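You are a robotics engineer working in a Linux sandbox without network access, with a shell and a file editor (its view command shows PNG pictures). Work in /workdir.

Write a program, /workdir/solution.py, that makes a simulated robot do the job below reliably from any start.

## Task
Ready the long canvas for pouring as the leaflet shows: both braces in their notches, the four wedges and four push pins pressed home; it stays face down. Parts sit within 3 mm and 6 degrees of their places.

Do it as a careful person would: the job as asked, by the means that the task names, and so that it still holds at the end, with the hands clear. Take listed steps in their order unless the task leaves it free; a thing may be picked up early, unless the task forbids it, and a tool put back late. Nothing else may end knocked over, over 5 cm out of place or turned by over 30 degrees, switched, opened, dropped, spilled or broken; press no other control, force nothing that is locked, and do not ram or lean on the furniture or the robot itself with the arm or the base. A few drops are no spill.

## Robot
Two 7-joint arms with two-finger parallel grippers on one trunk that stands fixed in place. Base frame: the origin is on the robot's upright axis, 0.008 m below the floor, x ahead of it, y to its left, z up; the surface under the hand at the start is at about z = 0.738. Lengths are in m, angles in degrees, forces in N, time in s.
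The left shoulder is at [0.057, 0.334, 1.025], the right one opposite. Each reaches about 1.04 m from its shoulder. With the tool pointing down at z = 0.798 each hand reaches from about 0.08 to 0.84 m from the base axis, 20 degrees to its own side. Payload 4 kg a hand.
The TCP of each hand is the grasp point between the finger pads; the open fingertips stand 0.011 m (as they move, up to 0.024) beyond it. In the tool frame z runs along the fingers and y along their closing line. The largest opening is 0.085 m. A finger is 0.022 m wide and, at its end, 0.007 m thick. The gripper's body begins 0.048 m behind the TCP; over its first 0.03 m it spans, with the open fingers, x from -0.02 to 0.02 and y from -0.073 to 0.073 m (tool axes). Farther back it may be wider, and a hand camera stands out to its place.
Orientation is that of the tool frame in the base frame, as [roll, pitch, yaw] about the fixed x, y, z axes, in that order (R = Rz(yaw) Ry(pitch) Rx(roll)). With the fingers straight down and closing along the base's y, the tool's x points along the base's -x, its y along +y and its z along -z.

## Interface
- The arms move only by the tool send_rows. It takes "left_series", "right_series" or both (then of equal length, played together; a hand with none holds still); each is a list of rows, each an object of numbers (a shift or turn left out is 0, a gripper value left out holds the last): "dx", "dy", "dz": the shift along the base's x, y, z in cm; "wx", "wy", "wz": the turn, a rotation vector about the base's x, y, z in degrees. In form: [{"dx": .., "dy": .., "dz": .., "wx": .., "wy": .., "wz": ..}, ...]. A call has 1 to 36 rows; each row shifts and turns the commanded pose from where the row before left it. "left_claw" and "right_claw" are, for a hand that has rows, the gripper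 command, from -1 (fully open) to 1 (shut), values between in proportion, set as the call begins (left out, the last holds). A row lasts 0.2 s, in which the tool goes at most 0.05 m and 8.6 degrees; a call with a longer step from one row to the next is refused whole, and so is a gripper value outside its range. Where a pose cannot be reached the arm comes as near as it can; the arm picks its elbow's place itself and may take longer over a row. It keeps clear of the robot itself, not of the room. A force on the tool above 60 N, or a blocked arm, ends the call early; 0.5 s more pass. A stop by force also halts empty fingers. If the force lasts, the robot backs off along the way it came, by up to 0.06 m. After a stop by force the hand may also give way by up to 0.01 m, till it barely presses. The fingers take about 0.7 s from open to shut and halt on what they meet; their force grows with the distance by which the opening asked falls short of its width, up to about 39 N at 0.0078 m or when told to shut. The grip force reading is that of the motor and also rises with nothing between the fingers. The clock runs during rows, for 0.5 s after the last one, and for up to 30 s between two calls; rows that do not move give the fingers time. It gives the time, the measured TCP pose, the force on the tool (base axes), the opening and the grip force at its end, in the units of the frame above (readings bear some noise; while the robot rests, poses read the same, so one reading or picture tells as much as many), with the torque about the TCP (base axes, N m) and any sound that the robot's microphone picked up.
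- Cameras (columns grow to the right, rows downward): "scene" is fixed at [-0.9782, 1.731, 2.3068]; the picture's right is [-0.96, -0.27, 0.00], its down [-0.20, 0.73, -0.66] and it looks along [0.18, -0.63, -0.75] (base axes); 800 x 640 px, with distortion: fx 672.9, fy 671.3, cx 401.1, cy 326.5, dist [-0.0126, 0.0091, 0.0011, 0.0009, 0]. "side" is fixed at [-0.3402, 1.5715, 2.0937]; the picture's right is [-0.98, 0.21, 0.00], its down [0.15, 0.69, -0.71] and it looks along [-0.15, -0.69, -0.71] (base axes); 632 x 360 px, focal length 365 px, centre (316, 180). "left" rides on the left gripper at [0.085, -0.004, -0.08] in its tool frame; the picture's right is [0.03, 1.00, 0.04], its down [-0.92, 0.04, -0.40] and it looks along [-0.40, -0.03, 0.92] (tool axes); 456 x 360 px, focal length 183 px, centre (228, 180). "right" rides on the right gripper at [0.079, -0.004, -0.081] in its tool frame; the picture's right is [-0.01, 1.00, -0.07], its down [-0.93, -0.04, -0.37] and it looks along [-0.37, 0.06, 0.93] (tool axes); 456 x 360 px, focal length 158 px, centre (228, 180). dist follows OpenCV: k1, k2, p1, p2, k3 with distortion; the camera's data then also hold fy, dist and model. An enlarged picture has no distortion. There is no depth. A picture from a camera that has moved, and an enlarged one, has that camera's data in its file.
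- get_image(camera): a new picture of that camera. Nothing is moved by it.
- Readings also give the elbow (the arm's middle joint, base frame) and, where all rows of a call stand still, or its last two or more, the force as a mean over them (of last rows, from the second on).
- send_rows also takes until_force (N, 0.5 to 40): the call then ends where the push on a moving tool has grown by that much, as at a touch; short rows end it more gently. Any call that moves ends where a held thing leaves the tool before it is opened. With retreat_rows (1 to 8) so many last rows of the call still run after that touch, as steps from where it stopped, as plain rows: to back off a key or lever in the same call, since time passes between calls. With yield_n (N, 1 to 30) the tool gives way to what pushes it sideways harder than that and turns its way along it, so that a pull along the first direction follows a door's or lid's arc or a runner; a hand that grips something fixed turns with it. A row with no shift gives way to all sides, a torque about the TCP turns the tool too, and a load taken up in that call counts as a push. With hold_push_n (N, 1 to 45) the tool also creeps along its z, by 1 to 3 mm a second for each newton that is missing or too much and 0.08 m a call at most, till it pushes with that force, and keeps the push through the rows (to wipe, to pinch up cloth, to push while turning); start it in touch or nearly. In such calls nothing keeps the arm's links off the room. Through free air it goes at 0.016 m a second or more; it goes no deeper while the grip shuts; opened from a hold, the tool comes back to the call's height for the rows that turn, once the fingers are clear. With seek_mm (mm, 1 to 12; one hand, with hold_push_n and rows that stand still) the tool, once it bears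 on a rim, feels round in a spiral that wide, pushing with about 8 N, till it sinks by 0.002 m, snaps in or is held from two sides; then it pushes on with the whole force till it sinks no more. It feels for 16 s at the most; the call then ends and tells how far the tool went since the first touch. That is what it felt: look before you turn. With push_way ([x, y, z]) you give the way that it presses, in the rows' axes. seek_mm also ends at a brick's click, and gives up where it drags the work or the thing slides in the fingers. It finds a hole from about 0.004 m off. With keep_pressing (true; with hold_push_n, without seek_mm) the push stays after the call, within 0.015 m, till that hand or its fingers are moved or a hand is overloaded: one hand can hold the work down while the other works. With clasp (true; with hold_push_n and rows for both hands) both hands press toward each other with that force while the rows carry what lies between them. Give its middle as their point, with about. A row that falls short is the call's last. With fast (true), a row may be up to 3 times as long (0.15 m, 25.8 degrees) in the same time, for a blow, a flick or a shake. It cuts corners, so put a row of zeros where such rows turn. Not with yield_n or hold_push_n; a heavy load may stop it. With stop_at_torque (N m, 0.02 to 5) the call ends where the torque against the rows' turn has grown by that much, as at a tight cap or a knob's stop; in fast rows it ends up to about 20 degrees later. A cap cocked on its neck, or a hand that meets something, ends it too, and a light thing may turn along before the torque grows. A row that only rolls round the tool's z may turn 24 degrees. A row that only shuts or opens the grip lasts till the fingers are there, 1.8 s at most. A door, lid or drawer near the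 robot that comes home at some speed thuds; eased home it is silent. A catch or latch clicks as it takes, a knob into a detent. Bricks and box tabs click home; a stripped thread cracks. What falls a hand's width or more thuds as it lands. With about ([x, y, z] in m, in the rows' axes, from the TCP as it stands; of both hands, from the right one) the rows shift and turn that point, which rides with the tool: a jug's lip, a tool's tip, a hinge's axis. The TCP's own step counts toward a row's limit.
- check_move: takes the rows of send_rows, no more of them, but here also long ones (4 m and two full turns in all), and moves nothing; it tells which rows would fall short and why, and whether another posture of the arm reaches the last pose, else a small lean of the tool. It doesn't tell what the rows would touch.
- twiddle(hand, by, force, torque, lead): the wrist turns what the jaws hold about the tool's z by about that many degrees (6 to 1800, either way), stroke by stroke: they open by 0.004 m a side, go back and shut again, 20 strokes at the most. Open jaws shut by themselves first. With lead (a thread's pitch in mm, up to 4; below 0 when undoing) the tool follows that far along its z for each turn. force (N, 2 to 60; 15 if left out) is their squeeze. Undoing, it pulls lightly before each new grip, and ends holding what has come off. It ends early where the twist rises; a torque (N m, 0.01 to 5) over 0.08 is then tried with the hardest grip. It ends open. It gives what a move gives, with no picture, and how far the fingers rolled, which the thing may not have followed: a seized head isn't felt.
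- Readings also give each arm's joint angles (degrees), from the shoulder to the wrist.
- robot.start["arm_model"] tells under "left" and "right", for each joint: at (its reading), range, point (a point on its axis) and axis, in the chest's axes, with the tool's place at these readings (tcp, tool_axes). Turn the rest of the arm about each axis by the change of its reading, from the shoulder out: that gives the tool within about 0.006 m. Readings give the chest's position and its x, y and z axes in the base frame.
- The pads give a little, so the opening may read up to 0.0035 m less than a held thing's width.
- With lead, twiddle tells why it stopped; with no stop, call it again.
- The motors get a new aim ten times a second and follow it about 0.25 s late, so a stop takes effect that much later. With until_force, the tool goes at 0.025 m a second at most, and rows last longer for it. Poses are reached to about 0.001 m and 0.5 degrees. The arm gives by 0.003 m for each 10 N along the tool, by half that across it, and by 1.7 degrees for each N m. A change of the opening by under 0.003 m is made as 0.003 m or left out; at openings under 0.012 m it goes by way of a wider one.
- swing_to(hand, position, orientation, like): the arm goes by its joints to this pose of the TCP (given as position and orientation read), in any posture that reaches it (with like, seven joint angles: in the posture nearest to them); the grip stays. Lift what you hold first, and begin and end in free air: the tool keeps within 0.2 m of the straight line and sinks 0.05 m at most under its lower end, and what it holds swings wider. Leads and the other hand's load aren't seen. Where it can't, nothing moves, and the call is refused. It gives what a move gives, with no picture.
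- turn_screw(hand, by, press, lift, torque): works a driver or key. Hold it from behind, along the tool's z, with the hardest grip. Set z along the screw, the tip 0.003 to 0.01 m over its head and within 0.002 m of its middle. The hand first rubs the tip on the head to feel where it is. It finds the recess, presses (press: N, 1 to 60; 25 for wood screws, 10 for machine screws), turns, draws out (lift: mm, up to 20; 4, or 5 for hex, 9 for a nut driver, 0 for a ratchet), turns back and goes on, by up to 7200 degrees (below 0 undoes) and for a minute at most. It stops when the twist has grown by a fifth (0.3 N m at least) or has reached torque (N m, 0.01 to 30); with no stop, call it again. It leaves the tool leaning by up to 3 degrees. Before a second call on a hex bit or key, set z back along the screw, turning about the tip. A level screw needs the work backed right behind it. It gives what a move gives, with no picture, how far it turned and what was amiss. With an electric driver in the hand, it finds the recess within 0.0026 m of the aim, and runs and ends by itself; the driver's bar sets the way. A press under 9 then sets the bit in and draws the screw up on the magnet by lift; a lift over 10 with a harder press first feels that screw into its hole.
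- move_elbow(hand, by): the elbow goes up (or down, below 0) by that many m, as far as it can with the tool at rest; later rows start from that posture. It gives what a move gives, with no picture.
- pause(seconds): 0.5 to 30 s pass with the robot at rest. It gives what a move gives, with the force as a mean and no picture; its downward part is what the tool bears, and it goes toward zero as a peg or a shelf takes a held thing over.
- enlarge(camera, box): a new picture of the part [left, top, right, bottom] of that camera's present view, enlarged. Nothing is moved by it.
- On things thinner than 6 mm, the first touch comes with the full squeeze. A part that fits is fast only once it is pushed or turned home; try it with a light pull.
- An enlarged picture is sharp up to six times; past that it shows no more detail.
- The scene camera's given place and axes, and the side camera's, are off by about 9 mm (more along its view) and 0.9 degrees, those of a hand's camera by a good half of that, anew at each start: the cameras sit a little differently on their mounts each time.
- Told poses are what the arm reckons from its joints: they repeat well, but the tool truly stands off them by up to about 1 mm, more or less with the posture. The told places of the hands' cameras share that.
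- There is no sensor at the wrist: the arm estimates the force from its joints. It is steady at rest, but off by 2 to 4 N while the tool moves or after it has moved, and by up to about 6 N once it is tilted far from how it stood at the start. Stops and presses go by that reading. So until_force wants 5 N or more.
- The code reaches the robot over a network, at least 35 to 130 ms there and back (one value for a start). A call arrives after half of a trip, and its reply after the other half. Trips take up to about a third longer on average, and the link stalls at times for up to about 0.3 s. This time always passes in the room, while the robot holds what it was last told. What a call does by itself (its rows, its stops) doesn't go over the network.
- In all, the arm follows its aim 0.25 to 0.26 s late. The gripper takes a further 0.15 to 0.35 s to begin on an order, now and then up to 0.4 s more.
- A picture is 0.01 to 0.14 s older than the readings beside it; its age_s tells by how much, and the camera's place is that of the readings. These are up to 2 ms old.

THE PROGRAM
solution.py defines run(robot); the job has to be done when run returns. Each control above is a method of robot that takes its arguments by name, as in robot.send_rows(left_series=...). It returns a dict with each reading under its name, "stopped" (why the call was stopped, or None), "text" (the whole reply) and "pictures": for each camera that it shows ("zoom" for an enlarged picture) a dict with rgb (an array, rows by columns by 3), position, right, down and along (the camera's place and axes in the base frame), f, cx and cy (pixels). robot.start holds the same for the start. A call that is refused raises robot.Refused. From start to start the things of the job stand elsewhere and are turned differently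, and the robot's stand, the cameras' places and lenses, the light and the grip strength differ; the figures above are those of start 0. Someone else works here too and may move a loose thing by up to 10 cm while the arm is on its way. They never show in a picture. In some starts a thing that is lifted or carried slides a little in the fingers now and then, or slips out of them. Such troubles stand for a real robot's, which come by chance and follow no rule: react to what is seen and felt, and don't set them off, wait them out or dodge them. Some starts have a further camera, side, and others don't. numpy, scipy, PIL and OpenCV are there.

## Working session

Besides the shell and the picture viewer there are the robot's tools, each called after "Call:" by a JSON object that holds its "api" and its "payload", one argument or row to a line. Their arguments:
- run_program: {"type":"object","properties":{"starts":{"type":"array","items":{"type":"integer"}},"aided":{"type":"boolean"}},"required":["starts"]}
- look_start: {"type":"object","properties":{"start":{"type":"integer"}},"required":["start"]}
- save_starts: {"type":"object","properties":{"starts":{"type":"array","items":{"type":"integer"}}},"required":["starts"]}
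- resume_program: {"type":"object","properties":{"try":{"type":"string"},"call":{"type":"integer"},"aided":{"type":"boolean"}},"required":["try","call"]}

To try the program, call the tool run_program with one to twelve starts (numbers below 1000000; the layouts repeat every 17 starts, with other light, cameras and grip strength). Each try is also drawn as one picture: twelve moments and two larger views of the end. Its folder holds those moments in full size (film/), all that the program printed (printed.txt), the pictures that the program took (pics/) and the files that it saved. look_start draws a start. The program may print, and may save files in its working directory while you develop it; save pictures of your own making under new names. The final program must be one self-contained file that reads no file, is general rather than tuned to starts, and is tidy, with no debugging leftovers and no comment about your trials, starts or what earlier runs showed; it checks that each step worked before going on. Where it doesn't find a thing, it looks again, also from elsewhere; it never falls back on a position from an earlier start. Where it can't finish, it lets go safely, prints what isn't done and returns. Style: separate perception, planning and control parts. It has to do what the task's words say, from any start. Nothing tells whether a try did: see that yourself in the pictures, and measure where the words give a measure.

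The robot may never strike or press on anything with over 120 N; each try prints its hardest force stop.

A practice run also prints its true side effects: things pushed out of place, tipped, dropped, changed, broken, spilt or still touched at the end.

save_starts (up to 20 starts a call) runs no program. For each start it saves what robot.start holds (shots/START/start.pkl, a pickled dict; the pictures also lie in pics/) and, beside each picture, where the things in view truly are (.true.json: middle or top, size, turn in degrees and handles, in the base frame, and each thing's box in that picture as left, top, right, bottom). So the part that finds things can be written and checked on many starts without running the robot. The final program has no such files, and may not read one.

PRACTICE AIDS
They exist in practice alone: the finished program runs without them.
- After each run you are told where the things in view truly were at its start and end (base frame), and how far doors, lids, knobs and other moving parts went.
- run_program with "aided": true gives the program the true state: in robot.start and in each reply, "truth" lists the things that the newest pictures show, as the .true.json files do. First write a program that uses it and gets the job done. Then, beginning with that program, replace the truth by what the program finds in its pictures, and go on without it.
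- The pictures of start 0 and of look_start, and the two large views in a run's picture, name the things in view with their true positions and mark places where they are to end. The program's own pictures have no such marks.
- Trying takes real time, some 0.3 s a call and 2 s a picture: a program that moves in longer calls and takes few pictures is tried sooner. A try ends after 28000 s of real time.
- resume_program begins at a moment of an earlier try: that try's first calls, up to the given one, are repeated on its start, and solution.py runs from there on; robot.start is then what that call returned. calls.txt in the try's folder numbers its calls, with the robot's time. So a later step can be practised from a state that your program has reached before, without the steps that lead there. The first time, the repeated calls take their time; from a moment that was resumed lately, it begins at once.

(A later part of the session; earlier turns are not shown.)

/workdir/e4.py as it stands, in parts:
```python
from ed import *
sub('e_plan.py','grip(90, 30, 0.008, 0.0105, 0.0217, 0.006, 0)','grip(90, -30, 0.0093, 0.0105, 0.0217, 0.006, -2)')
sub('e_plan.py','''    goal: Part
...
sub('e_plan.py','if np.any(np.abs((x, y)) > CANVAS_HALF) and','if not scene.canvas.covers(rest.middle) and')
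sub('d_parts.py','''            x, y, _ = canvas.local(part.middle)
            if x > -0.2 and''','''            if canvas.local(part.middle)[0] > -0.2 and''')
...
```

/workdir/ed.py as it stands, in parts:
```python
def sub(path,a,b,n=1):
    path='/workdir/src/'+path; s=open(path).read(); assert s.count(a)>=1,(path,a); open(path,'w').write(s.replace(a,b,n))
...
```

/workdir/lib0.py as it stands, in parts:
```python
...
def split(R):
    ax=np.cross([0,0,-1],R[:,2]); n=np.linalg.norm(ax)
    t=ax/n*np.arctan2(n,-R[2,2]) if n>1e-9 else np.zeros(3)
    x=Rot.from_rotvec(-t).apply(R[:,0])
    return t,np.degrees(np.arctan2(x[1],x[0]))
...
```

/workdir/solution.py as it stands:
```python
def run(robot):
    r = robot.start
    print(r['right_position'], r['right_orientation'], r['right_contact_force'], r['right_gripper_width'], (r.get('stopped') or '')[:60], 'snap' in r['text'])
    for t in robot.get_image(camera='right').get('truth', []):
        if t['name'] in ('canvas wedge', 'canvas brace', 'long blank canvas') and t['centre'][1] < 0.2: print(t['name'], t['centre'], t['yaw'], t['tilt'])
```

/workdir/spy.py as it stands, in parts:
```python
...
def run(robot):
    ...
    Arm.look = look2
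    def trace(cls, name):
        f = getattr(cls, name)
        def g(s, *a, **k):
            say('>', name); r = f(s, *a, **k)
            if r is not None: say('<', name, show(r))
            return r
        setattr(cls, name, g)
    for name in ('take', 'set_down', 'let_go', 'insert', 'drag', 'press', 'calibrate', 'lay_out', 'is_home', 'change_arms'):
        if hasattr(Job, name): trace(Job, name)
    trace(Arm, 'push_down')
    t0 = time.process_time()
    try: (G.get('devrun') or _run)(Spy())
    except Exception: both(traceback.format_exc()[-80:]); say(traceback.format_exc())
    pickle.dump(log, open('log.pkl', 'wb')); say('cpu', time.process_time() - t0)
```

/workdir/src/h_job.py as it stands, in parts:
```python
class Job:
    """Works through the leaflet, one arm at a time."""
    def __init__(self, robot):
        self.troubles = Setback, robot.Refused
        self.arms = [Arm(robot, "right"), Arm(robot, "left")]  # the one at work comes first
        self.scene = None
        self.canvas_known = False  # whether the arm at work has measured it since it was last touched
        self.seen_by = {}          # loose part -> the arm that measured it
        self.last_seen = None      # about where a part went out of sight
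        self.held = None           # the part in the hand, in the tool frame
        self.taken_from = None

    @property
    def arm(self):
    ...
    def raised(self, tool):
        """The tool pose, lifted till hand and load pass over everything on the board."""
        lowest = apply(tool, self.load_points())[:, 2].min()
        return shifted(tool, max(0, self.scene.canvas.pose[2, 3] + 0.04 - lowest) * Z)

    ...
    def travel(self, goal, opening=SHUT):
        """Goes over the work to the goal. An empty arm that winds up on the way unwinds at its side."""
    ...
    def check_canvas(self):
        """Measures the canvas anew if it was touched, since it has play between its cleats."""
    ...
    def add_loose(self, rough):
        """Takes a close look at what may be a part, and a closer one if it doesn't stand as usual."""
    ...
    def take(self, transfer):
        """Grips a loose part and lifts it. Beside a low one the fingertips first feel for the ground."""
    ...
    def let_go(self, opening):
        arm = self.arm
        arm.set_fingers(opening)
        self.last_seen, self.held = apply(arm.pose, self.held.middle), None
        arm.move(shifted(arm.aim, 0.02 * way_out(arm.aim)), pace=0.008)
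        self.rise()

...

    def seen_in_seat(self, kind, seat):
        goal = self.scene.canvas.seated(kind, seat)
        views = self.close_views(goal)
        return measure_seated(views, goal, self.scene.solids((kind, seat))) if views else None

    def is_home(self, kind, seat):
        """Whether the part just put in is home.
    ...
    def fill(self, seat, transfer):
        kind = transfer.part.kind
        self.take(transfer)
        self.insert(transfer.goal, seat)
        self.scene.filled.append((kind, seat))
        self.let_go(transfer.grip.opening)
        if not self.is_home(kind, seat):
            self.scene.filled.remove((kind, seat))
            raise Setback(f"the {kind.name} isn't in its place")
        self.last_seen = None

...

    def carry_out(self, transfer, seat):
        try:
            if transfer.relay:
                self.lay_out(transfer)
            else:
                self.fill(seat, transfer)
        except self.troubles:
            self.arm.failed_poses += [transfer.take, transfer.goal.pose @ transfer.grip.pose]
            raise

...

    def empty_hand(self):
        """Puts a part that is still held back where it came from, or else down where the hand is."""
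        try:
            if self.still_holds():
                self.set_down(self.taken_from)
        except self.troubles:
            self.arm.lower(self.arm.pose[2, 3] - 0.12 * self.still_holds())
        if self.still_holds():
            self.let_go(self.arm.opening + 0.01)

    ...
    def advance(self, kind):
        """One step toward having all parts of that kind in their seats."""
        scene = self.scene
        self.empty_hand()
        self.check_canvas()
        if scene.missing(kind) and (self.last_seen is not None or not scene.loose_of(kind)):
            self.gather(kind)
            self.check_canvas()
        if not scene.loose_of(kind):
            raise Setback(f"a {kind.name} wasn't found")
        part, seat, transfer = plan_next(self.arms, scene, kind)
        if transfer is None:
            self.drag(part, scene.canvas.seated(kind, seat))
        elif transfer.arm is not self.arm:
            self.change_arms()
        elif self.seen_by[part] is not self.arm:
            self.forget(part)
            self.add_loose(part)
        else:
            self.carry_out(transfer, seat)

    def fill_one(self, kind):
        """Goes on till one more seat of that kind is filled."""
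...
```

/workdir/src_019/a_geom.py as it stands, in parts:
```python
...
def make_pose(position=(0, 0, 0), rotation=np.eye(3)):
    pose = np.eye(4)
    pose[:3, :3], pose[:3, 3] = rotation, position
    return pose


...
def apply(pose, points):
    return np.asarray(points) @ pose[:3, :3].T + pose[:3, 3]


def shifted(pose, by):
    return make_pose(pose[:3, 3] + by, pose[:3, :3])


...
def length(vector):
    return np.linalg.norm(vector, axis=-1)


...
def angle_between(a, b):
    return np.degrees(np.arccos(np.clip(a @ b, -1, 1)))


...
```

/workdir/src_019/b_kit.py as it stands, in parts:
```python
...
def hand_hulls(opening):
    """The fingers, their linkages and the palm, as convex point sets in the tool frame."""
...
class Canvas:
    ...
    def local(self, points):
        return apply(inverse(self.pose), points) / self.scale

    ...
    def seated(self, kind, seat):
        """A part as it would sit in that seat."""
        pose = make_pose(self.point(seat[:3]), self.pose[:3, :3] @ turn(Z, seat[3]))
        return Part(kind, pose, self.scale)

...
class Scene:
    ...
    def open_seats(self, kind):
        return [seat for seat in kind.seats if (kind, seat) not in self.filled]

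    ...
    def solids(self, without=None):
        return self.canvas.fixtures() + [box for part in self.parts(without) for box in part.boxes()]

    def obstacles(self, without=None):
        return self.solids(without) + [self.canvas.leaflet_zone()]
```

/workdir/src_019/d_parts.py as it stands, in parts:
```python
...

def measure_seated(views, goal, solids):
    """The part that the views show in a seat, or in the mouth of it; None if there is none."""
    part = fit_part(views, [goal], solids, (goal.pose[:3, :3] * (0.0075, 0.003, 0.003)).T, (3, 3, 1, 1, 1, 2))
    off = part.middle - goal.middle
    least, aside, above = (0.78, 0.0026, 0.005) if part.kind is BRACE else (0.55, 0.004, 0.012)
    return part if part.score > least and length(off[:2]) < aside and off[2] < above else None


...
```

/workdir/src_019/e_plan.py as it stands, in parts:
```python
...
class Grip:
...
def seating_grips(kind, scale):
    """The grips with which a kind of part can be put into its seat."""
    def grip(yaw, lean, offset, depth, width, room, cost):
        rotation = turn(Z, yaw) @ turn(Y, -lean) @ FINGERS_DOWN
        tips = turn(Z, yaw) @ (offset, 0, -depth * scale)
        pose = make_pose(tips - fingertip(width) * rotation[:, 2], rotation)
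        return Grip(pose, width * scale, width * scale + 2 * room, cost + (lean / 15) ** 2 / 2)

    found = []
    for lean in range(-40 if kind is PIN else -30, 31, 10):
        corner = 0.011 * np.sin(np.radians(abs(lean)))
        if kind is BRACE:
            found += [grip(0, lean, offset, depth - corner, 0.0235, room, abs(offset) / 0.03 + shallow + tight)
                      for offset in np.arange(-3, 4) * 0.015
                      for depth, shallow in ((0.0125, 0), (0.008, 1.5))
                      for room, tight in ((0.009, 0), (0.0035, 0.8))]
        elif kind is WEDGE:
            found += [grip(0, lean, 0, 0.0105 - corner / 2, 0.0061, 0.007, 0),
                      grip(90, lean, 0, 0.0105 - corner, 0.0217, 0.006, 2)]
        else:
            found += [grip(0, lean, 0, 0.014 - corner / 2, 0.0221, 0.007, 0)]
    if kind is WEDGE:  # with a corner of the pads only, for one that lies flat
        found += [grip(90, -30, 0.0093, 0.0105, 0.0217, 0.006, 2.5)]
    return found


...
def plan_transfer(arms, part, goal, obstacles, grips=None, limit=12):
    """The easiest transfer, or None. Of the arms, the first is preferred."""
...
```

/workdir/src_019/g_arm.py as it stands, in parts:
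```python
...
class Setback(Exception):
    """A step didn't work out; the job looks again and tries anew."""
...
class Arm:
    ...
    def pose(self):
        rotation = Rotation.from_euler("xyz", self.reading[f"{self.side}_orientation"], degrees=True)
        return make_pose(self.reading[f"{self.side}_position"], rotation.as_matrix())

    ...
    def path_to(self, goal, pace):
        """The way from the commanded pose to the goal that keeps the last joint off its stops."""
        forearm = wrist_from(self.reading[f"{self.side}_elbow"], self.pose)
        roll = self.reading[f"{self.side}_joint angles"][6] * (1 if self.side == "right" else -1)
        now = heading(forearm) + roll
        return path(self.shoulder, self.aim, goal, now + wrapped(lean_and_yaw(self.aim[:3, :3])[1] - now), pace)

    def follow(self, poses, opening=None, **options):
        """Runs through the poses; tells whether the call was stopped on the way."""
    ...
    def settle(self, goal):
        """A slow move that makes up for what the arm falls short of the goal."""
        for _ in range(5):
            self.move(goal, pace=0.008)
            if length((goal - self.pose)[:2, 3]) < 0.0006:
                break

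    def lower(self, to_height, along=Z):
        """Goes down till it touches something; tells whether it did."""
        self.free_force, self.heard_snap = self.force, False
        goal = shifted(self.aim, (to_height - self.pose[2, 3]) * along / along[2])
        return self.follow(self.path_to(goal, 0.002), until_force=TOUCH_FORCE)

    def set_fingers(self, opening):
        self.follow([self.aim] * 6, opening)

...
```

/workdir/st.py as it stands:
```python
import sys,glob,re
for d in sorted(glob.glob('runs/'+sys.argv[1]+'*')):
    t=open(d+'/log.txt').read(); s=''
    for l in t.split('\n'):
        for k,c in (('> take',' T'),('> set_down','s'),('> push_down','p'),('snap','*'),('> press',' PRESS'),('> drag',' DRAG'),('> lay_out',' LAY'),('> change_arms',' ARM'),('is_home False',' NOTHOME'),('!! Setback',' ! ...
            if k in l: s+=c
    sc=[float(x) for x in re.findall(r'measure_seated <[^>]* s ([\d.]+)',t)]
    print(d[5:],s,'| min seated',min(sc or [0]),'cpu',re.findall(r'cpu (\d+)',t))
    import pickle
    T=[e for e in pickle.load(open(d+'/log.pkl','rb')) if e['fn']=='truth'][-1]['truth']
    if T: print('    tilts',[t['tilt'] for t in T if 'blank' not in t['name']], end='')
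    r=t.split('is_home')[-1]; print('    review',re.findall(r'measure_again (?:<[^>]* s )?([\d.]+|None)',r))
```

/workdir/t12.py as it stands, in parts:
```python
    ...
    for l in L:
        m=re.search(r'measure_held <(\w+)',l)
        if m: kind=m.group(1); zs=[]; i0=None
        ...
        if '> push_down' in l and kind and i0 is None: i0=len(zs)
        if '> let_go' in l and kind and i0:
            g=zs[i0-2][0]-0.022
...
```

View /workdir/v/a.png

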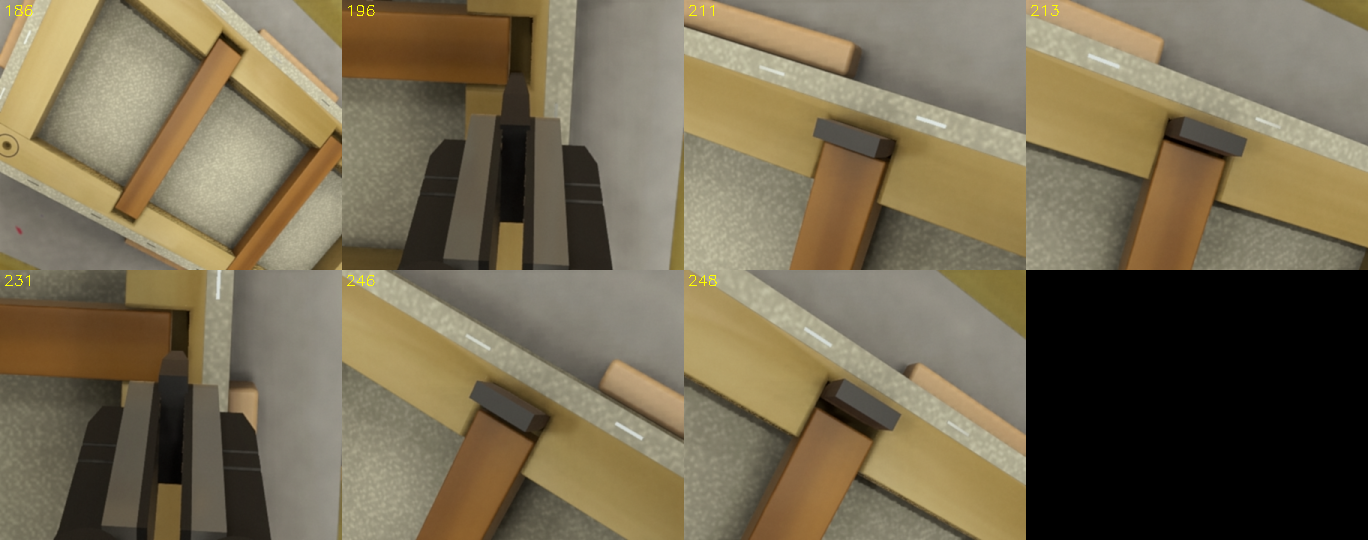

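Call:
{"api": "resume_program", "payload": {
  "try": "021_start70060",
  "call": 203,
  "aided": true
}}

```text
start 70060: the program ran to its end; ended at 325 s after 1 calls; force stops 0; side effects: prep wedge3 is still touched; picture: runs/024_start70060/film.png
truly, at the start (base frame, m): canvas brace middle [0.449, 0.15, 0.752], turned 124.0 degrees; canvas brace middle [0.396, -0.463, 0.752], turned 62.0 degrees; canvas wedge middle [0.45, 0.248, 0.764], turned 91.0 degrees; giant push pin middle [0.466, -0.438, 0.765], turned -89.0 degrees; canvas wedge middle [0.503, 0.25, 0.764], turned 91.0 degrees; giant push pin middle [0.519, -0.437, 0.765], turned -89.0 degrees; canvas wedge middle [0.556, 0.251, 0.764], turned 91.0 degrees; giant push pin middle [0.572, -0.436, 0.765], turned -89.0 degrees; canvas wedge middle [0.61, 0.252, 0.764], turned 91.0 degrees; giant push pin middle [0.626, -0.434, 0.765], turned -89.0 degrees; long blank canvas middle [0.545, -0.093, 0.758], turned -89.0 degrees; canvas work board middle [0.526, -0.093, 0.744], turned -89.0 degrees
truly, at the end (base frame, m): canvas brace middle [0.546, -0.158, 0.765], turned 91.0 degrees; canvas brace middle [0.544, -0.027, 0.765], turned 91.0 degrees; canvas wedge middle [0.45, 0.248, 0.764], turned 91.0 degrees; canvas wedge middle [0.628, -0.156, 0.773], turned 91.0 degrees; canvas wedge middle [0.626, -0.025, 0.774], turned 91.0 degrees; canvas wedge middle [0.61, 0.252, 0.764], turned 91.0 degrees; long blank canvas middle [0.545, -0.092, 0.758], turned -89.0 degrees; canvas work board middle [0.526, -0.093, 0.744], turned -89.0 degrees; canvas leaflet middle [0.828, -0.077, 0.865], turned -88.0 degrees
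[0.6262, -0.0342, 0.8012] [-180.0, -20.2, 91.3] [-1.3, 0.2, 1.9] 0.0058 stopped in row 15 (right hand): the force on the tool change False
canvas brace [0.546, -0.158, 0.765] 91.0 0
canvas brace [0.544, -0.027, 0.765] 91.0 0
canvas wedge [0.628, -0.156, 0.773] 91.0 0
canvas wedge [0.626, -0.025, 0.774] 91.0 2
long blank canvas [0.545, -0.092, 0.758] -89.0 0
```

Call:
{"api": "resume_program", "payload": {
  "try": "021_start70060",
  "call": 208,
  "aided": true
}}

```text
start 70060: the program ran to its end; ended at 329 s after 1 calls; force stops 0; side effects: prep wedge3 is still touched; picture: runs/025_start70060/film.png
truly, at the start (base frame, m): canvas brace middle [0.449, 0.15, 0.752], turned 124.0 degrees; canvas brace middle [0.396, -0.463, 0.752], turned 62.0 degrees; canvas wedge middle [0.45, 0.248, 0.764], turned 91.0 degrees; giant push pin middle [0.466, -0.438, 0.765], turned -89.0 degrees; canvas wedge middle [0.503, 0.25, 0.764], turned 91.0 degrees; giant push pin middle [0.519, -0.437, 0.765], turned -89.0 degrees; canvas wedge middle [0.556, 0.251, 0.764], turned 91.0 degrees; giant push pin middle [0.572, -0.436, 0.765], turned -89.0 degrees; canvas wedge middle [0.61, 0.252, 0.764], turned 91.0 degrees; giant push pin middle [0.626, -0.434, 0.765], turned -89.0 degrees; long blank canvas middle [0.545, -0.093, 0.758], turned -89.0 degrees; canvas work board middle [0.526, -0.093, 0.744], turned -89.0 degrees
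truly, at the end (base frame, m): canvas brace middle [0.546, -0.158, 0.765], turned 91.0 degrees; canvas brace middle [0.544, -0.027, 0.765], turned 91.0 degrees; canvas wedge middle [0.45, 0.248, 0.764], turned 91.0 degrees; canvas wedge middle [0.626, -0.025, 0.773], turned 91.0 degrees; long blank canvas middle [0.545, -0.092, 0.758], turned -89.0 degrees; canvas work board middle [0.526, -0.093, 0.744], turned -89.0 degrees; canvas leaflet middle [0.828, -0.077, 0.865], turned -88.0 degrees
[0.6257, -0.0343, 0.7997] [179.7, -20.5, 91.5] [-0.5, -0.1, 2.2] 0.0058  False
canvas brace [0.546, -0.158, 0.765] 91.0 0
canvas brace [0.544, -0.027, 0.765] 91.0 0
canvas wedge [0.626, -0.025, 0.773] 91.0 1
long blank canvas [0.545, -0.092, 0.758] -89.0 0
```

Call:
{"api": "resume_program", "payload": {
  "try": "021_start70060",
  "call": 209,
  "aided": true
}}

```text
start 70060: the program ran to its end; ended at 331 s after 1 calls; force stops 0; side effects: the hand isn't clear of prep wedge3; picture: runs/026_start70060/film.png
truly, at the start (base frame, m): canvas brace middle [0.449, 0.15, 0.752], turned 124.0 degrees; canvas brace middle [0.396, -0.463, 0.752], turned 62.0 degrees; canvas wedge middle [0.45, 0.248, 0.764], turned 91.0 degrees; giant push pin middle [0.466, -0.438, 0.765], turned -89.0 degrees; canvas wedge middle [0.503, 0.25, 0.764], turned 91.0 degrees; giant push pin middle [0.519, -0.437, 0.765], turned -89.0 degrees; canvas wedge middle [0.556, 0.251, 0.764], turned 91.0 degrees; giant push pin middle [0.572, -0.436, 0.765], turned -89.0 degrees; canvas wedge middle [0.61, 0.252, 0.764], turned 91.0 degrees; giant push pin middle [0.626, -0.434, 0.765], turned -89.0 degrees; long blank canvas middle [0.545, -0.093, 0.758], turned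 -89.0 degrees; canvas work board middle [0.526, -0.093, 0.744], turned -89.0 degrees
truly, at the end (base frame, m): canvas brace middle [0.546, -0.158, 0.765], turned 91.0 degrees; canvas brace middle [0.54, -0.027, 0.765], turned 91.0 degrees; canvas wedge middle [0.45, 0.248, 0.764], turned 91.0 degrees; canvas wedge middle [0.626, -0.025, 0.773], turned 91.0 degrees; long blank canvas middle [0.545, -0.092, 0.758], turned -89.0 degrees; canvas work board middle [0.526, -0.093, 0.744], turned -89.0 degrees; canvas leaflet middle [0.828, -0.077, 0.865], turned -88.0 degrees
[0.6255, -0.0344, 0.7991] [179.8, -20.5, 91.5] [-0.3, 0.2, 0.4] 0.0202  False
canvas brace [0.546, -0.158, 0.765] 91.0 0
canvas brace [0.54, -0.027, 0.765] 91.0 0
canvas wedge [0.626, -0.025, 0.773] 91.0 0
long blank canvas [0.545, -0.092, 0.758] -89.0 0
```

```bash
cd /workdir && cat src/*.py > solution.py && cat > tipgap.py <<'E'
import glob,re,sys,numpy as np,collections
from solution import *
out=collections.defaultdict(list); res=[]
for pre in sys.argv[1:]:
  for d in sorted(glob.glob('/workdir/runs/'+pre+'*')):
    L=open(d+'/log.txt').read().split('\n'); kind=None; last=None; pushed=False
    for i,l in enumerate(L):
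        m=re.search(r'<canvas \[([^\]]*)\]',l)
        if m: top=float(m.group(1).split()[2])
        m=re.search(r'measure_held <(\w+)',l)
        if m: kind=m.group(1); pushed=False
        if '> push_down' in l: pushed=True
        if ']   . ' in l: last=[np.array(x.replace(',',' ').split(),float) for x in re.findall(r'\[([-\d., e]+)\]',l)[1:4]]
        if '> let_go' in l and kind=='wedge' and pushed:
            P=make_pose(last[0],Rotation.from_euler('xyz',last[1],degrees=True).as_matrix())
            gap=apply(P,np.vstack(hand_hulls(0.006)))[:,2].min()-top
            out[int(round(angle_between(-Z,P[:3,2])/10)*10)].append(round(float(gap)*1000,1))
for k in sorted(out): print(k,sorted(out[k]))
E
python3 tipgap.py 014 019 020 022
```

```text
0 [1.7, 1.8, 2.1, 2.2, 2.2, 2.2, 2.3, 2.3, 2.4, 2.4, 2.4, 2.6, 2.6, 2.6, 2.6, 2.6, 2.6, 2.7, 2.7, 2.7, 2.7, 2.7, 2.8, 2.8, 2.8, 2.9, 2.9, 2.9, 2.9, 2.9, 3.1, 3.1, 3.1, 3.1, 3.2, 3.2, 3.2, 3.2, 3.2, 3.2, 3.3, 3.3, 3.3, 3.3, 3.4, 3.4, 3.4, 3.5, 3.5, 3.5, 3.6, 3.6, 3.6, 3.6, 3.6, 3.6, 3.7, 3.7, 3.7, 3.7, 3.7, 3.8, 3.9, 4.0, 4.0, 4.1, 4.2, 4.2, 4.2, 4.2, 4.3, 4.4, 4.4, 4.5, 4.5, 4.6, 4.9, 4.9]
10 [1.1, 1.4, 1.4, 1.5, 1.6, 1.8, 2.0, 2.3, 2.3, 2.3, 2.3, 2.4, 2.4, 2.5, 2.5, 2.6, 2.6, 2.7, 2.7, 2.7, 2.8, 2.9, 3.2, 3.4, 3.6, 3.7, 3.7]
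20 [1.0, 1.3, 1.3, 1.4, 1.7, 1.9, 2.0, 3.2, 3.4]
30 [-0.2, -0.2]
```

```bash
cd /workdir && cp -r src src_021 && python3 - <<'E'
from ed import *
sub('e_plan.py','grip(0, lean, 0, 0.0105 - corner / 2, 0.0061, 0.007, 0)','grip(0, lean, 0, 0.01 - 0.7 * corner, 0.0061, 0.007, 0)')
sub('d_parts.py','''def measure_seated(views, goal, solids):
    """The part that the views show in a seat, or in the mouth of it; None if there is none."""''',
'''def measure_seated(views, goal, solids, play=0):
    """The part that the views show in a seat or its mouth, or off it by up to the play; else None."""''')
sub('d_parts.py','length(off[:2]) < aside and','length(off[:2]) < aside + play and')
sub('h_job.py','''    def seen_in_seat(self, kind, seat):''','''    def seen_in_seat(self, kind, seat, play=0):''')
sub('h_job.py','''self.scene.solids((kind, seat))) if views else None''','''self.scene.solids((kind, seat)), play) if views else None''')
sub('h_job.py','''        self.taken_from = None
''','''        self.taken_from = None
        self.cleared_slot = None   # the wedge's seat that has just been checked
''')
sub('h_job.py','''        self.let_go(transfer.grip.opening)
        if not self.is_home(kind, seat):''','''        # Fingertips that opened wide from a wedge could drag the brace along.
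        self.let_go(transfer.grip.width + 0.0035 if kind is WEDGE else transfer.grip.opening)
        if not self.is_home(kind, seat):''')
sub('h_job.py','''    def carry_out(self, transfer, seat):
        try:''','''    def carry_out(self, transfer, seat):
        self.cleared_slot = None
        try:''')
sub('h_job.py','''    def empty_hand(self):''','''    def slide_brace(self, seat, by):
        """Grips a seated brace and shifts it along its notches."""
        arm, brace = self.arm, self.scene.canvas.seated(BRACE, seat)
        hold = plan_transfer([arm], brace, brace, self.scene.obstacles((BRACE, seat)))
        if hold is None:
            return
        self.travel(self.raised(hold.take), hold.grip.opening)
        arm.settle(shifted(hold.take, 0.022 * Z))
        self.canvas_known = False
        if arm.lower(hold.take[2, 3]):
            raise Setback("the fingers met something on their way to the brace")
        arm.set_fingers(0)
        arm.follow(arm.path_to(shifted(arm.aim, by * brace.pose[:3, 0]), 0.001))
        arm.set_fingers(hold.grip.opening)

    def clear_slot(self, seat):
        """Looks at a wedge's slot, and slides the brace back if it has crept into it."""
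        brace_seat = min(BRACE.seats, key=lambda other: abs(other[1] - seat[1]))
        brace = self.seen_in_seat(BRACE, brace_seat, play=0.005)
        creep = self.scene.canvas.local(brace.middle)[0] if brace else 0
        self.cleared_slot = seat
        if creep * np.sign(seat[0]) > 0.0015:
            self.slide_brace(brace_seat, -creep)

    def empty_hand(self):''')
sub('h_job.py','''            self.add_loose(part)
        else:
            self.carry_out''','''            self.add_loose(part)
        elif kind is WEDGE and seat != self.cleared_slot:
            self.clear_slot(seat)
        else:
            self.carry_out''')
E
sed -i "s/'is_home', 'change_arms')/'is_home', 'change_arms', 'clear_slot', 'slide_brace')/" spy.py
sed -i "s/('> drag',' DRAG'),/('> drag',' DRAG'),('> slide_brace',' SLIDE'),/" st.py
./mk.sh; cat >> solution.py <<'E'
_fill_one = Job.fill_one
def _shove(self, kind):
    n = len(self.scene.open_seats(kind))
    if kind is WEDGE and n == 4:
        self.slide_brace(BRACE.seats[0], 0.003)
    if kind is WEDGE and n == 2:
        for seat, by in zip(self.scene.open_seats(kind), (0.004, 0.0055)):
            self.check_canvas()
            self.slide_brace(BRACE.seats[int(seat[1] > 0)], by * np.sign(seat[0]))
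    _fill_one(self, kind)
Job.fill_one = _shove
E
python3 -c "import solution"; timeout 500 python3 t5.py | tail -20 | cut -c1-170
```

```text
0 R0.4/10 R2.5/0 | R0.5/0 R0.7/10 R0.4/0 R0.5/0 | R0.0/0 R0.0/0 R0.0/0 R0.1/0 | 1s
1 R0.4/0 R0.8/0 | R1.2/10 R1.7/20 R0.6/10 R0.6/0 | R0.1/0 R0.1/0 R0.1/0 R0.3/10 | 1s
2 R0.4/10 R0.7/10 | R0.4/0 R0.7/10 R0.4/0 R0.4/0 | R0.0/0 R0.0/0 R0.0/0 R0.0/0 | 1s
3 R0.1/0 R0.3/10 | R1.1/10 R1.7/20 R0.6/10 L1.9/0 | R0.1/0 R0.3/10 R0.1/0 R0.1/0 | 1s
4 R0.3/0 R1.9/20 | R0.5/0 R0.7/10 R0.4/0 R0.4/0 | R0.0/0 R0.0/0 R0.0/0 R0.1/0 | 1s
5 R0.4/10 L2.7/20 | R1.1/10 R1.6/20 R0.6/10 R0.6/0 | R0.1/0 R0.1/0 R0.1/0 R0.3/10 | 1s
6 R0.2/0 R0.8/10 | R0.7/10 R1.4/20 R0.4/0 R0.4/0 | R0.0/0 R0.0/0 R0.0/0 R0.1/0 | 1s
7 R0.2/0 R0.4/10 | R0.4/0 R0.7/10 R0.4/0 R0.4/0 | R0.0/0 R0.0/0 R0.0/0 R0.1/0 | 1s
8 R0.1/0 R0.2/0 | R0.4/0 R0.5/0 R0.4/0 R0.4/0 | R0.0/0 R0.0/0 R0.0/0 R0.1/0 | 1s
9 R0.2/0 R1.4/10 | R1.1/10 R1.8/20 R0.4/0 R0.6/10 | R0.1/0 R0.1/0 R0.1/0 R0.1/0 | 1s
10 R0.2/0 R1.2/0 | R0.9/10 R2.2/20 R0.5/0 R0.5/0 | R0.3/10 R1.0/20 R0.1/0 R0.1/0 | 1s
11 R0.3/0 R1.8/10 | R0.5/0 R1.0/10 R0.5/0 L1.8/0 | R0.0/0 R0.3/10 R0.0/0 R0.0/0 | 1s
12 R0.2/0 NONE | R0.4/0 R0.4/0 R0.3/0 R0.4/0 | R0.0/0 R0.0/0 R0.0/0 R0.1/0 | 2s
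13 R0.2/0 R0.5/0 | R0.4/0 R0.4/0 R0.4/0 R0.5/10 | R0.0/0 R0.1/0 R0.0/0 R0.1/0 | 1s
14 R0.4/10 NONE | R0.4/0 R0.4/0 R0.3/0 R0.4/0 | R0.0/0 R0.0/0 R0.0/0 R0.1/0 | 2s
15 R0.2/0 R1.9/10 | R1.6/20 L2.1/0 R0.7/10 L1.8/0 | R0.2/0 R0.7/10 R0.0/0 R0.0/0 | 1s
16 R0.2/0 R0.2/0 | R0.4/0 R0.5/0 R0.4/0 R0.4/0 | R0.1/0 R0.0/0 R0.0/0 R0.1/0 | 1s
```

Call:
{"api": "run_program", "payload": {
  "starts": [70060,316,318],
  "aided": true
}}

```text
start 70060: the program ran to its end; ended at 890 s after 578 calls; force stops 0; side effects: none; picture: runs/027_start70060/film.png
truly, at the start (base frame, m): canvas brace middle [0.449, 0.15, 0.752], turned 124.0 degrees; canvas brace middle [0.396, -0.463, 0.752], turned 62.0 degrees; canvas wedge middle [0.45, 0.248, 0.764], turned 91.0 degrees; giant push pin middle [0.466, -0.438, 0.765], turned -89.0 degrees; canvas wedge middle [0.503, 0.25, 0.764], turned 91.0 degrees; giant push pin middle [0.519, -0.437, 0.765], turned -89.0 degrees; canvas wedge middle [0.556, 0.251, 0.764], turned 91.0 degrees; giant push pin middle [0.572, -0.436, 0.765], turned -89.0 degrees; canvas wedge middle [0.61, 0.252, 0.764], turned 91.0 degrees; giant push pin middle [0.626, -0.434, 0.765], turned -89.0 degrees; long blank canvas middle [0.545, -0.093, 0.758], turned -89.0 degrees; canvas work board middle [0.526, -0.093, 0.744], turned -89.0 degrees
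truly, at the end (base frame, m): canvas brace middle [0.547, -0.157, 0.765], turned 92.0 degrees; canvas brace middle [0.544, -0.026, 0.765], turned 92.0 degrees; canvas wedge middle [0.462, -0.028, 0.773], turned 91.0 degrees; giant push pin middle [0.474, -0.268, 0.779], turned -88.0 degrees; canvas wedge middle [0.629, -0.156, 0.773], turned 92.0 degrees; giant push pin middle [0.626, -0.264, 0.779], turned -88.0 degrees; canvas wedge middle [0.625, -0.024, 0.773], turned 91.0 degrees; giant push pin middle [0.464, 0.08, 0.779], turned -58.0 degrees; canvas wedge middle [0.466, -0.16, 0.773], turned 92.0 degrees; giant push pin middle [0.617, 0.084, 0.779], turned -58.0 degrees; long blank canvas middle [0.545, -0.092, 0.758], turned -88.0 degrees; canvas work board middle [0.526, -0.093, 0.744], turned -89.0 degrees; canvas leaflet middle [0.828, -0.077, 0.865], turned -88.0 degrees
578 The canvas is ready for pouring.

start 316: the program ran to its end; ended at 844 s after 542 calls; force stops 0; side effects: none; picture: runs/027_start316/film.png
truly, at the start (base frame, m): canvas brace middle [0.446, 0.196, 0.748], turned -116.0 degrees; canvas brace middle [0.571, -0.644, 0.752], turned -164.0 degrees; canvas wedge middle [0.466, 0.104, 0.764], turned 104.0 degrees; giant push pin middle [0.633, -0.571, 0.766], turned 27.0 degrees; canvas wedge middle [0.518, 0.116, 0.764], turned 104.0 degrees; giant push pin middle [0.685, -0.558, 0.766], turned -76.0 degrees; canvas wedge middle [0.571, 0.129, 0.764], turned 104.0 degrees; giant push pin middle [0.737, -0.545, 0.766], turned 175.0 degrees; canvas wedge middle [0.623, 0.142, 0.764], turned 104.0 degrees; giant push pin middle [0.789, -0.532, 0.766], turned -85.0 degrees; long blank canvas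 middle [0.635, -0.213, 0.759], turned -76.0 degrees; canvas work board middle [0.616, -0.217, 0.745], turned -76.0 degrees
truly, at the end (base frame, m): canvas brace middle [0.651, -0.277, 0.766], turned -76.0 degrees; canvas brace middle [0.62, -0.148, 0.766], turned -76.0 degrees; canvas wedge middle [0.571, -0.297, 0.774], turned -76.0 degrees; giant push pin middle [0.602, -0.402, 0.78], turned 27.0 degrees; canvas wedge middle [0.54, -0.168, 0.774], turned 103.0 degrees; giant push pin middle [0.519, -0.06, 0.78], turned -16.0 degrees; canvas wedge middle [0.7, -0.129, 0.774], turned 104.0 degrees; giant push pin middle [0.669, -0.024, 0.78], turned -156.0 degrees; canvas wedge middle [0.731, -0.258, 0.774], turned -77.0 degrees; giant push pin middle [0.752, -0.366, 0.78], turned -86.0 degrees; long blank canvas middle [0.635, -0.213, 0.759], turned -76.0 degrees; canvas work board middle [0.616, -0.217, 0.745], turned -76.0 degrees; canvas leaflet middle [0.905, -0.141, 0.862], turned -74.0 degrees
542 The canvas is ready for pouring.

start 318: the program ran to its end; ended at 871 s after 563 calls; force stops 0; side effects: none; picture: runs/027_start318/film.png
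truly, at the start (base frame, m): canvas brace middle [0.504, 0.0, 0.756], turned -105.0 degrees; canvas brace middle [0.39, -0.677, 0.741], turned -99.0 degrees; canvas wedge middle [0.421, 0.089, 0.768], turned 83.0 degrees; giant push pin middle [0.341, -0.581, 0.769], turned -97.0 degrees; canvas wedge middle [0.473, 0.083, 0.768], turned 83.0 degrees; giant push pin middle [0.392, -0.587, 0.769], turned 54.0 degrees; canvas wedge middle [0.524, 0.076, 0.768], turned 83.0 degrees; giant push pin middle [0.444, -0.593, 0.769], turned -97.0 degrees; canvas wedge middle [0.576, 0.07, 0.768], turned 85.0 degrees; giant push pin middle [0.496, -0.599, 0.769], turned -97.0 degrees; long blank canvas middle [0.465, -0.256, 0.763], turned -97.0 degrees; canvas work board middle [0.447, -0.254, 0.748], turned -97.0 degrees; canvas leaflet middle [0.735, -0.269, 0.862], turned -100.0 degrees
truly, at the end (base frame, m): canvas brace middle [0.458, -0.319, 0.769], turned -97.0 degrees; canvas brace middle [0.473, -0.191, 0.769], turned -97.0 degrees; canvas wedge middle [0.394, -0.181, 0.777], turned 83.0 degrees; giant push pin middle [0.371, -0.416, 0.783], turned -66.0 degrees; canvas wedge middle [0.537, -0.329, 0.777], turned 83.0 degrees; giant push pin middle [0.411, -0.076, 0.782], turned 114.0 degrees; canvas wedge middle [0.378, -0.31, 0.777], turned 83.0 degrees; giant push pin middle [0.56, -0.094, 0.783], turned -33.0 degrees; canvas wedge middle [0.553, -0.201, 0.777], turned 83.0 degrees; giant push pin middle [0.52, -0.434, 0.783], turned -66.0 degrees; long blank canvas middle [0.466, -0.255, 0.763], turned -97.0 degrees; canvas work board middle [0.447, -0.254, 0.748], turned -97.0 degrees; canvas leaflet middle [0.735, -0.269, 0.862], turned -100.0 degrees
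563 The canvas is ready for pouring.
```

```bash
cd /workdir && python3 st.py 027 | cut -c1-200; python3 tipgap.py 027; for s in 70060 316 318; do echo $s; grep -E "> clear_slot|> slide_brace|measure_seated" runs/027_start$s/log.txt | grep -v "push pin" | sed -E 's/measure_seated //; s/yaw [-0-9.]+ //g' | cut -c1-100 | tr '\n' ' ' | sed 's/\(\[[0-9]*\] > clear_slot\)/\n\1/g'; echo; done; grep -A3 "> let_go" runs/027_start316/log.txt | sed -n 11,20p | cut -c1-130
```

```text
027_start316  Tsp Tsp SLIDE Tsp* PRESSp SLIDE Tsp* SLIDE SLIDE SLIDE Tsp* SLIDE Tsp* Tsp* Tsp* Tsp* Tsp* | min seated 0.73 cpu ['50']
    tilts [0, 0, 0, 0, 0, 1, 0, 0, 0, 0]    review ['0.89', '0.89', '0.87', '0.86', '0.86', '0.84', '0.88', '0.88', '0.83', '0.83']
027_start318  Tsp DRAG Tsp SLIDE Tsp* SLIDE Tsp* SLIDE SLIDE SLIDE Tsp* SLIDE Ts*p Tsp* Tsp* Tsp* Tsp* PRESSp | min seated 0.77 cpu ['44']
    tilts [0, 0, 0, 0, 0, 0, 0, 0, 0, 0]    review ['0.90', '0.90', '0.86', '0.86', '0.86', '0.87', '0.88', '0.83', '0.83', '0.83']
027_start70060  Tsp Tsp SLIDE SLIDE Tsp* SLIDE Tsp* SLIDE SLIDE SLIDE Tsp* ARM SLIDE Tsp* ARM Tsp* Tsp* Tsp* Tsp* | min seated 0.75 cpu ['40']
    tilts [0, 0, 0, 1, 0, 0, 0, 1, 0, 0]    review ['0.90', '0.89', '0.84', '0.85', '0.86', '0.86', '0.82', '0.88', '0.83', '0.87']
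0 [3.2, 3.3, 3.5, 3.7, 4.5, 5.6, 5.9]
10 [3.1, 3.8, 4.9]
20 [2.9, 4.4]
70060
[131] <brace [ 0.5474 -0.1583  0.7654] tilt 0.6 s 0.90 err [ 0.4 -0.3  0.4] tttilt 0> [161] <brace [ 0.5452 -0.0271  0.7653] tilt 1.0 s 0.89 err [ 0.2 -0.1  0.3] tttilt 0> [161] > slide_brace 
[176] > clear_slot [180] <brace [ 0.5503 -0.1588  0.7655] tilt 0.8 s 0.89 err [ 0.3 -0.8  0.5] tttilt 0> [180] > slide_brace [218] <wedge [ 0.6283 -0.1563  0.7725] tilt 1.4 s 0.77 err [ 0.3 -0.3 -0.5] tttilt 0> 
[226] > clear_slot [230] <brace [ 0.5455 -0.0267  0.7659] tilt 1.2 s 0.90 err [ 0.5 -0.7  0.9] tttilt 0> [230] > slide_brace [269] <wedge [ 0.6251 -0.0248  0.7717] tilt 0.6 s 0.78 err [ 0.1 -0.8 -1.3] tttilt 0> [277] > slide_brace [292] > slide_brace 
[307] > clear_slot [311] <brace [ 0.5383 -0.0272  0.7661] tilt 0.9 s 0.90 err [ 0.3 -0.2  1.1] tttilt 0> [311] > slide_brace [349] <wedge [ 0.4622 -0.0285  0.7724] tilt 0.7 s 0.76 err [ 0.2 -0.5 -0.6] tttilt 0> 
[393] > clear_slot [397] <brace [ 0.542  -0.1571  0.7668] tilt 0.0 s 0.90 err [-1.   0.9  1.8] tttilt 0> [397] > slide_brace [436] <wedge [ 0.4654 -0.1595  0.7714] tilt 1.9 s 0.75 err [-0.6  0.5 -1.6] tttilt 0> 
316
[132] <brace [ 0.6187 -0.1492  0.7669] tilt 0.1 s 0.88 err [ 0.7 -0.2  0.9] tttilt 0> [162] <brace [ 0.6514 -0.2776  0.766 ] tilt 0.7 s 0.89 err [ 0.4 -0.6 -0. ] tttilt 0> [162] > slide_brace 
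[177] > clear_slot [181] <brace [ 0.6187 -0.1487  0.7663] tilt 0.6 s 0.89 err [ 0.7 -0.7  0.3] tttilt 0> [205] <wedge [ 0.7009 -0.13    0.7738] tilt 2.6 s 0.73 err [ 0.9 -1.  -0.2] tttilt 0> 
[231] > clear_slot [235] <brace [ 0.6559 -0.2766  0.7684] tilt 0.6 s 0.89 err [ 1.9 -0.6  2.4] tttilt 0> [235] > slide_brace [273] <wedge [ 0.7324 -0.2592  0.7741] tilt 2.3 s 0.73 err [ 0.4 -1.2  0.1] tttilt 0> [281] > slide_brace [296] > slide_brace 
[311] > clear_slot [315] <brace [ 0.6468 -0.2792  0.7672] tilt 1.0 s 0.89 err [ 0.8 -1.2  1.2] tttilt 0> [315] > slide_brace [351] <wedge [ 0.5709 -0.2977  0.7732] tilt 2.4 s 0.73 err [-0.1 -0.7 -0.8] tttilt 0> 
[359] > clear_slot [363] <brace [ 0.6145 -0.1496  0.7668] tilt 1.2 s 0.89 err [ 0.5 -0.6  0.8] tttilt 0> [363] > slide_brace [406] <wedge [ 0.5403 -0.169   0.7736] tilt 2.2 s 0.75 err [ 1.3 -1.  -0.4] tttilt 0> 
318
[131] <brace [ 0.4573 -0.3199  0.7693] tilt 0.6 s 0.90 err [0.3 0.1 0.3] tttilt 0> [182] <brace [ 0.4719 -0.1919  0.7697] tilt 0.6 s 0.90 err [-0.1  0.1  0.7] tttilt 0> [182] > slide_brace 
[197] > clear_slot [201] <brace [ 0.4717 -0.1913  0.77  ] tilt 0.6 s 0.90 err [-0.3 -0.3  1. ] tttilt 0> [223] <wedge [ 0.5522 -0.201   0.7766] tilt 2.4 s 0.80 err [-0.8 -0.  -0.4] tttilt 0> 
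[231] > clear_slot [235] <brace [ 0.4603 -0.3199  0.7698] tilt 0.6 s 0.89 err [-0.7  0.1  0.8] tttilt 0> [235] > slide_brace [274] <wedge [ 0.5372 -0.3291  0.7767] tilt 1.7 s 0.77 err [-0.8 -0.1 -0.3] tttilt 0> [282] > slide_brace [298] > slide_brace 
[313] > clear_slot [317] <brace [ 0.4672 -0.1908  0.7699] tilt 0.3 s 0.90 err [-0.8  0.2  0.9] tttilt 0> [317] > slide_brace [354] <wedge [ 0.3935 -0.1816  0.7764] tilt 0.7 s 0.78 err [-0.5  0.4 -0.6] tttilt 0> 
[362] > clear_slot [366] <brace [ 0.4523 -0.3183  0.7703] tilt 0.4 s 0.90 err [-0.7  0.7  1.3] tttilt 0> [366] > slide_brace [401] <wedge [ 0.3778 -0.31    0.7766] tilt 2.3 s 0.78 err [-0.2 -0.  -0.4] tttilt 0> 
[198] > let_go
[199]   . 331.3 r [0.7013, -0.1326, 0.8038] [180.0, -10.0, 103.8] F [0.8, 0.5, 0.8] w 0.0101 q [  5  65 -23  46  12  71  85] 
[200]   . 332.9 r [0.7003, -0.1324, 0.8236] [180.0, -10.0, 103.8] F [0.5, 0.2, -1.4] w 0.0101 q [  5  64 -23  46  11  73  85] 
[201]   . 334.3 r [0.7005, -0.1319, 0.8391] [180.0, -10.0, 103.8] F [-0.2, 0.2, -0.1] w 0.0101 q [  5  63 -23  44  11  75  85] 
--
[266] > let_go
[267]   . 434.8 r [0.7312, -0.2515, 0.8041] [-179.9, -20.0, -76.4] F [1.5, 0.7, 0.2] w 0.0101 q [ 22  64  20  48   2  69 -91] 
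[268]   . 436.4 r [0.7312, -0.2513, 0.824] [-179.9, -20.0, -76.4] F [1.3, 1.4, 0.3] w 0.0101 q [ 22  63  20  47   2  71 -90] 
[269]   . 437.8 r [0.7307, -0.2511, 0.8397] [-179.9, -20.0, -76.4] F [0.2, -0.8, -0.7] w 0.0101 q [ 22  62  20  46   2  73 -90] 
--
```

```bash
cd /workdir && sed -i 's/np.sign(seat\[0\]) > 0.0015:/np.sign(seat[0]) > 0.0022:/' src/h_job.py && cat src/*.py > solution.py && python3 -c "import solution" && cp solution.py final_028.py && awk 'length>120' solution.py | wc -l; grep -n "0.0022" solution.py; python3 -c "print([n%17 for n in (400002,400020,400038,400056,400074,400092,400110,400128,400146)])"
```

```text
0
1663:        if creep * np.sign(seat[0]) > 0.0022:
[9, 10, 11, 12, 13, 14, 15, 16, 0]
```

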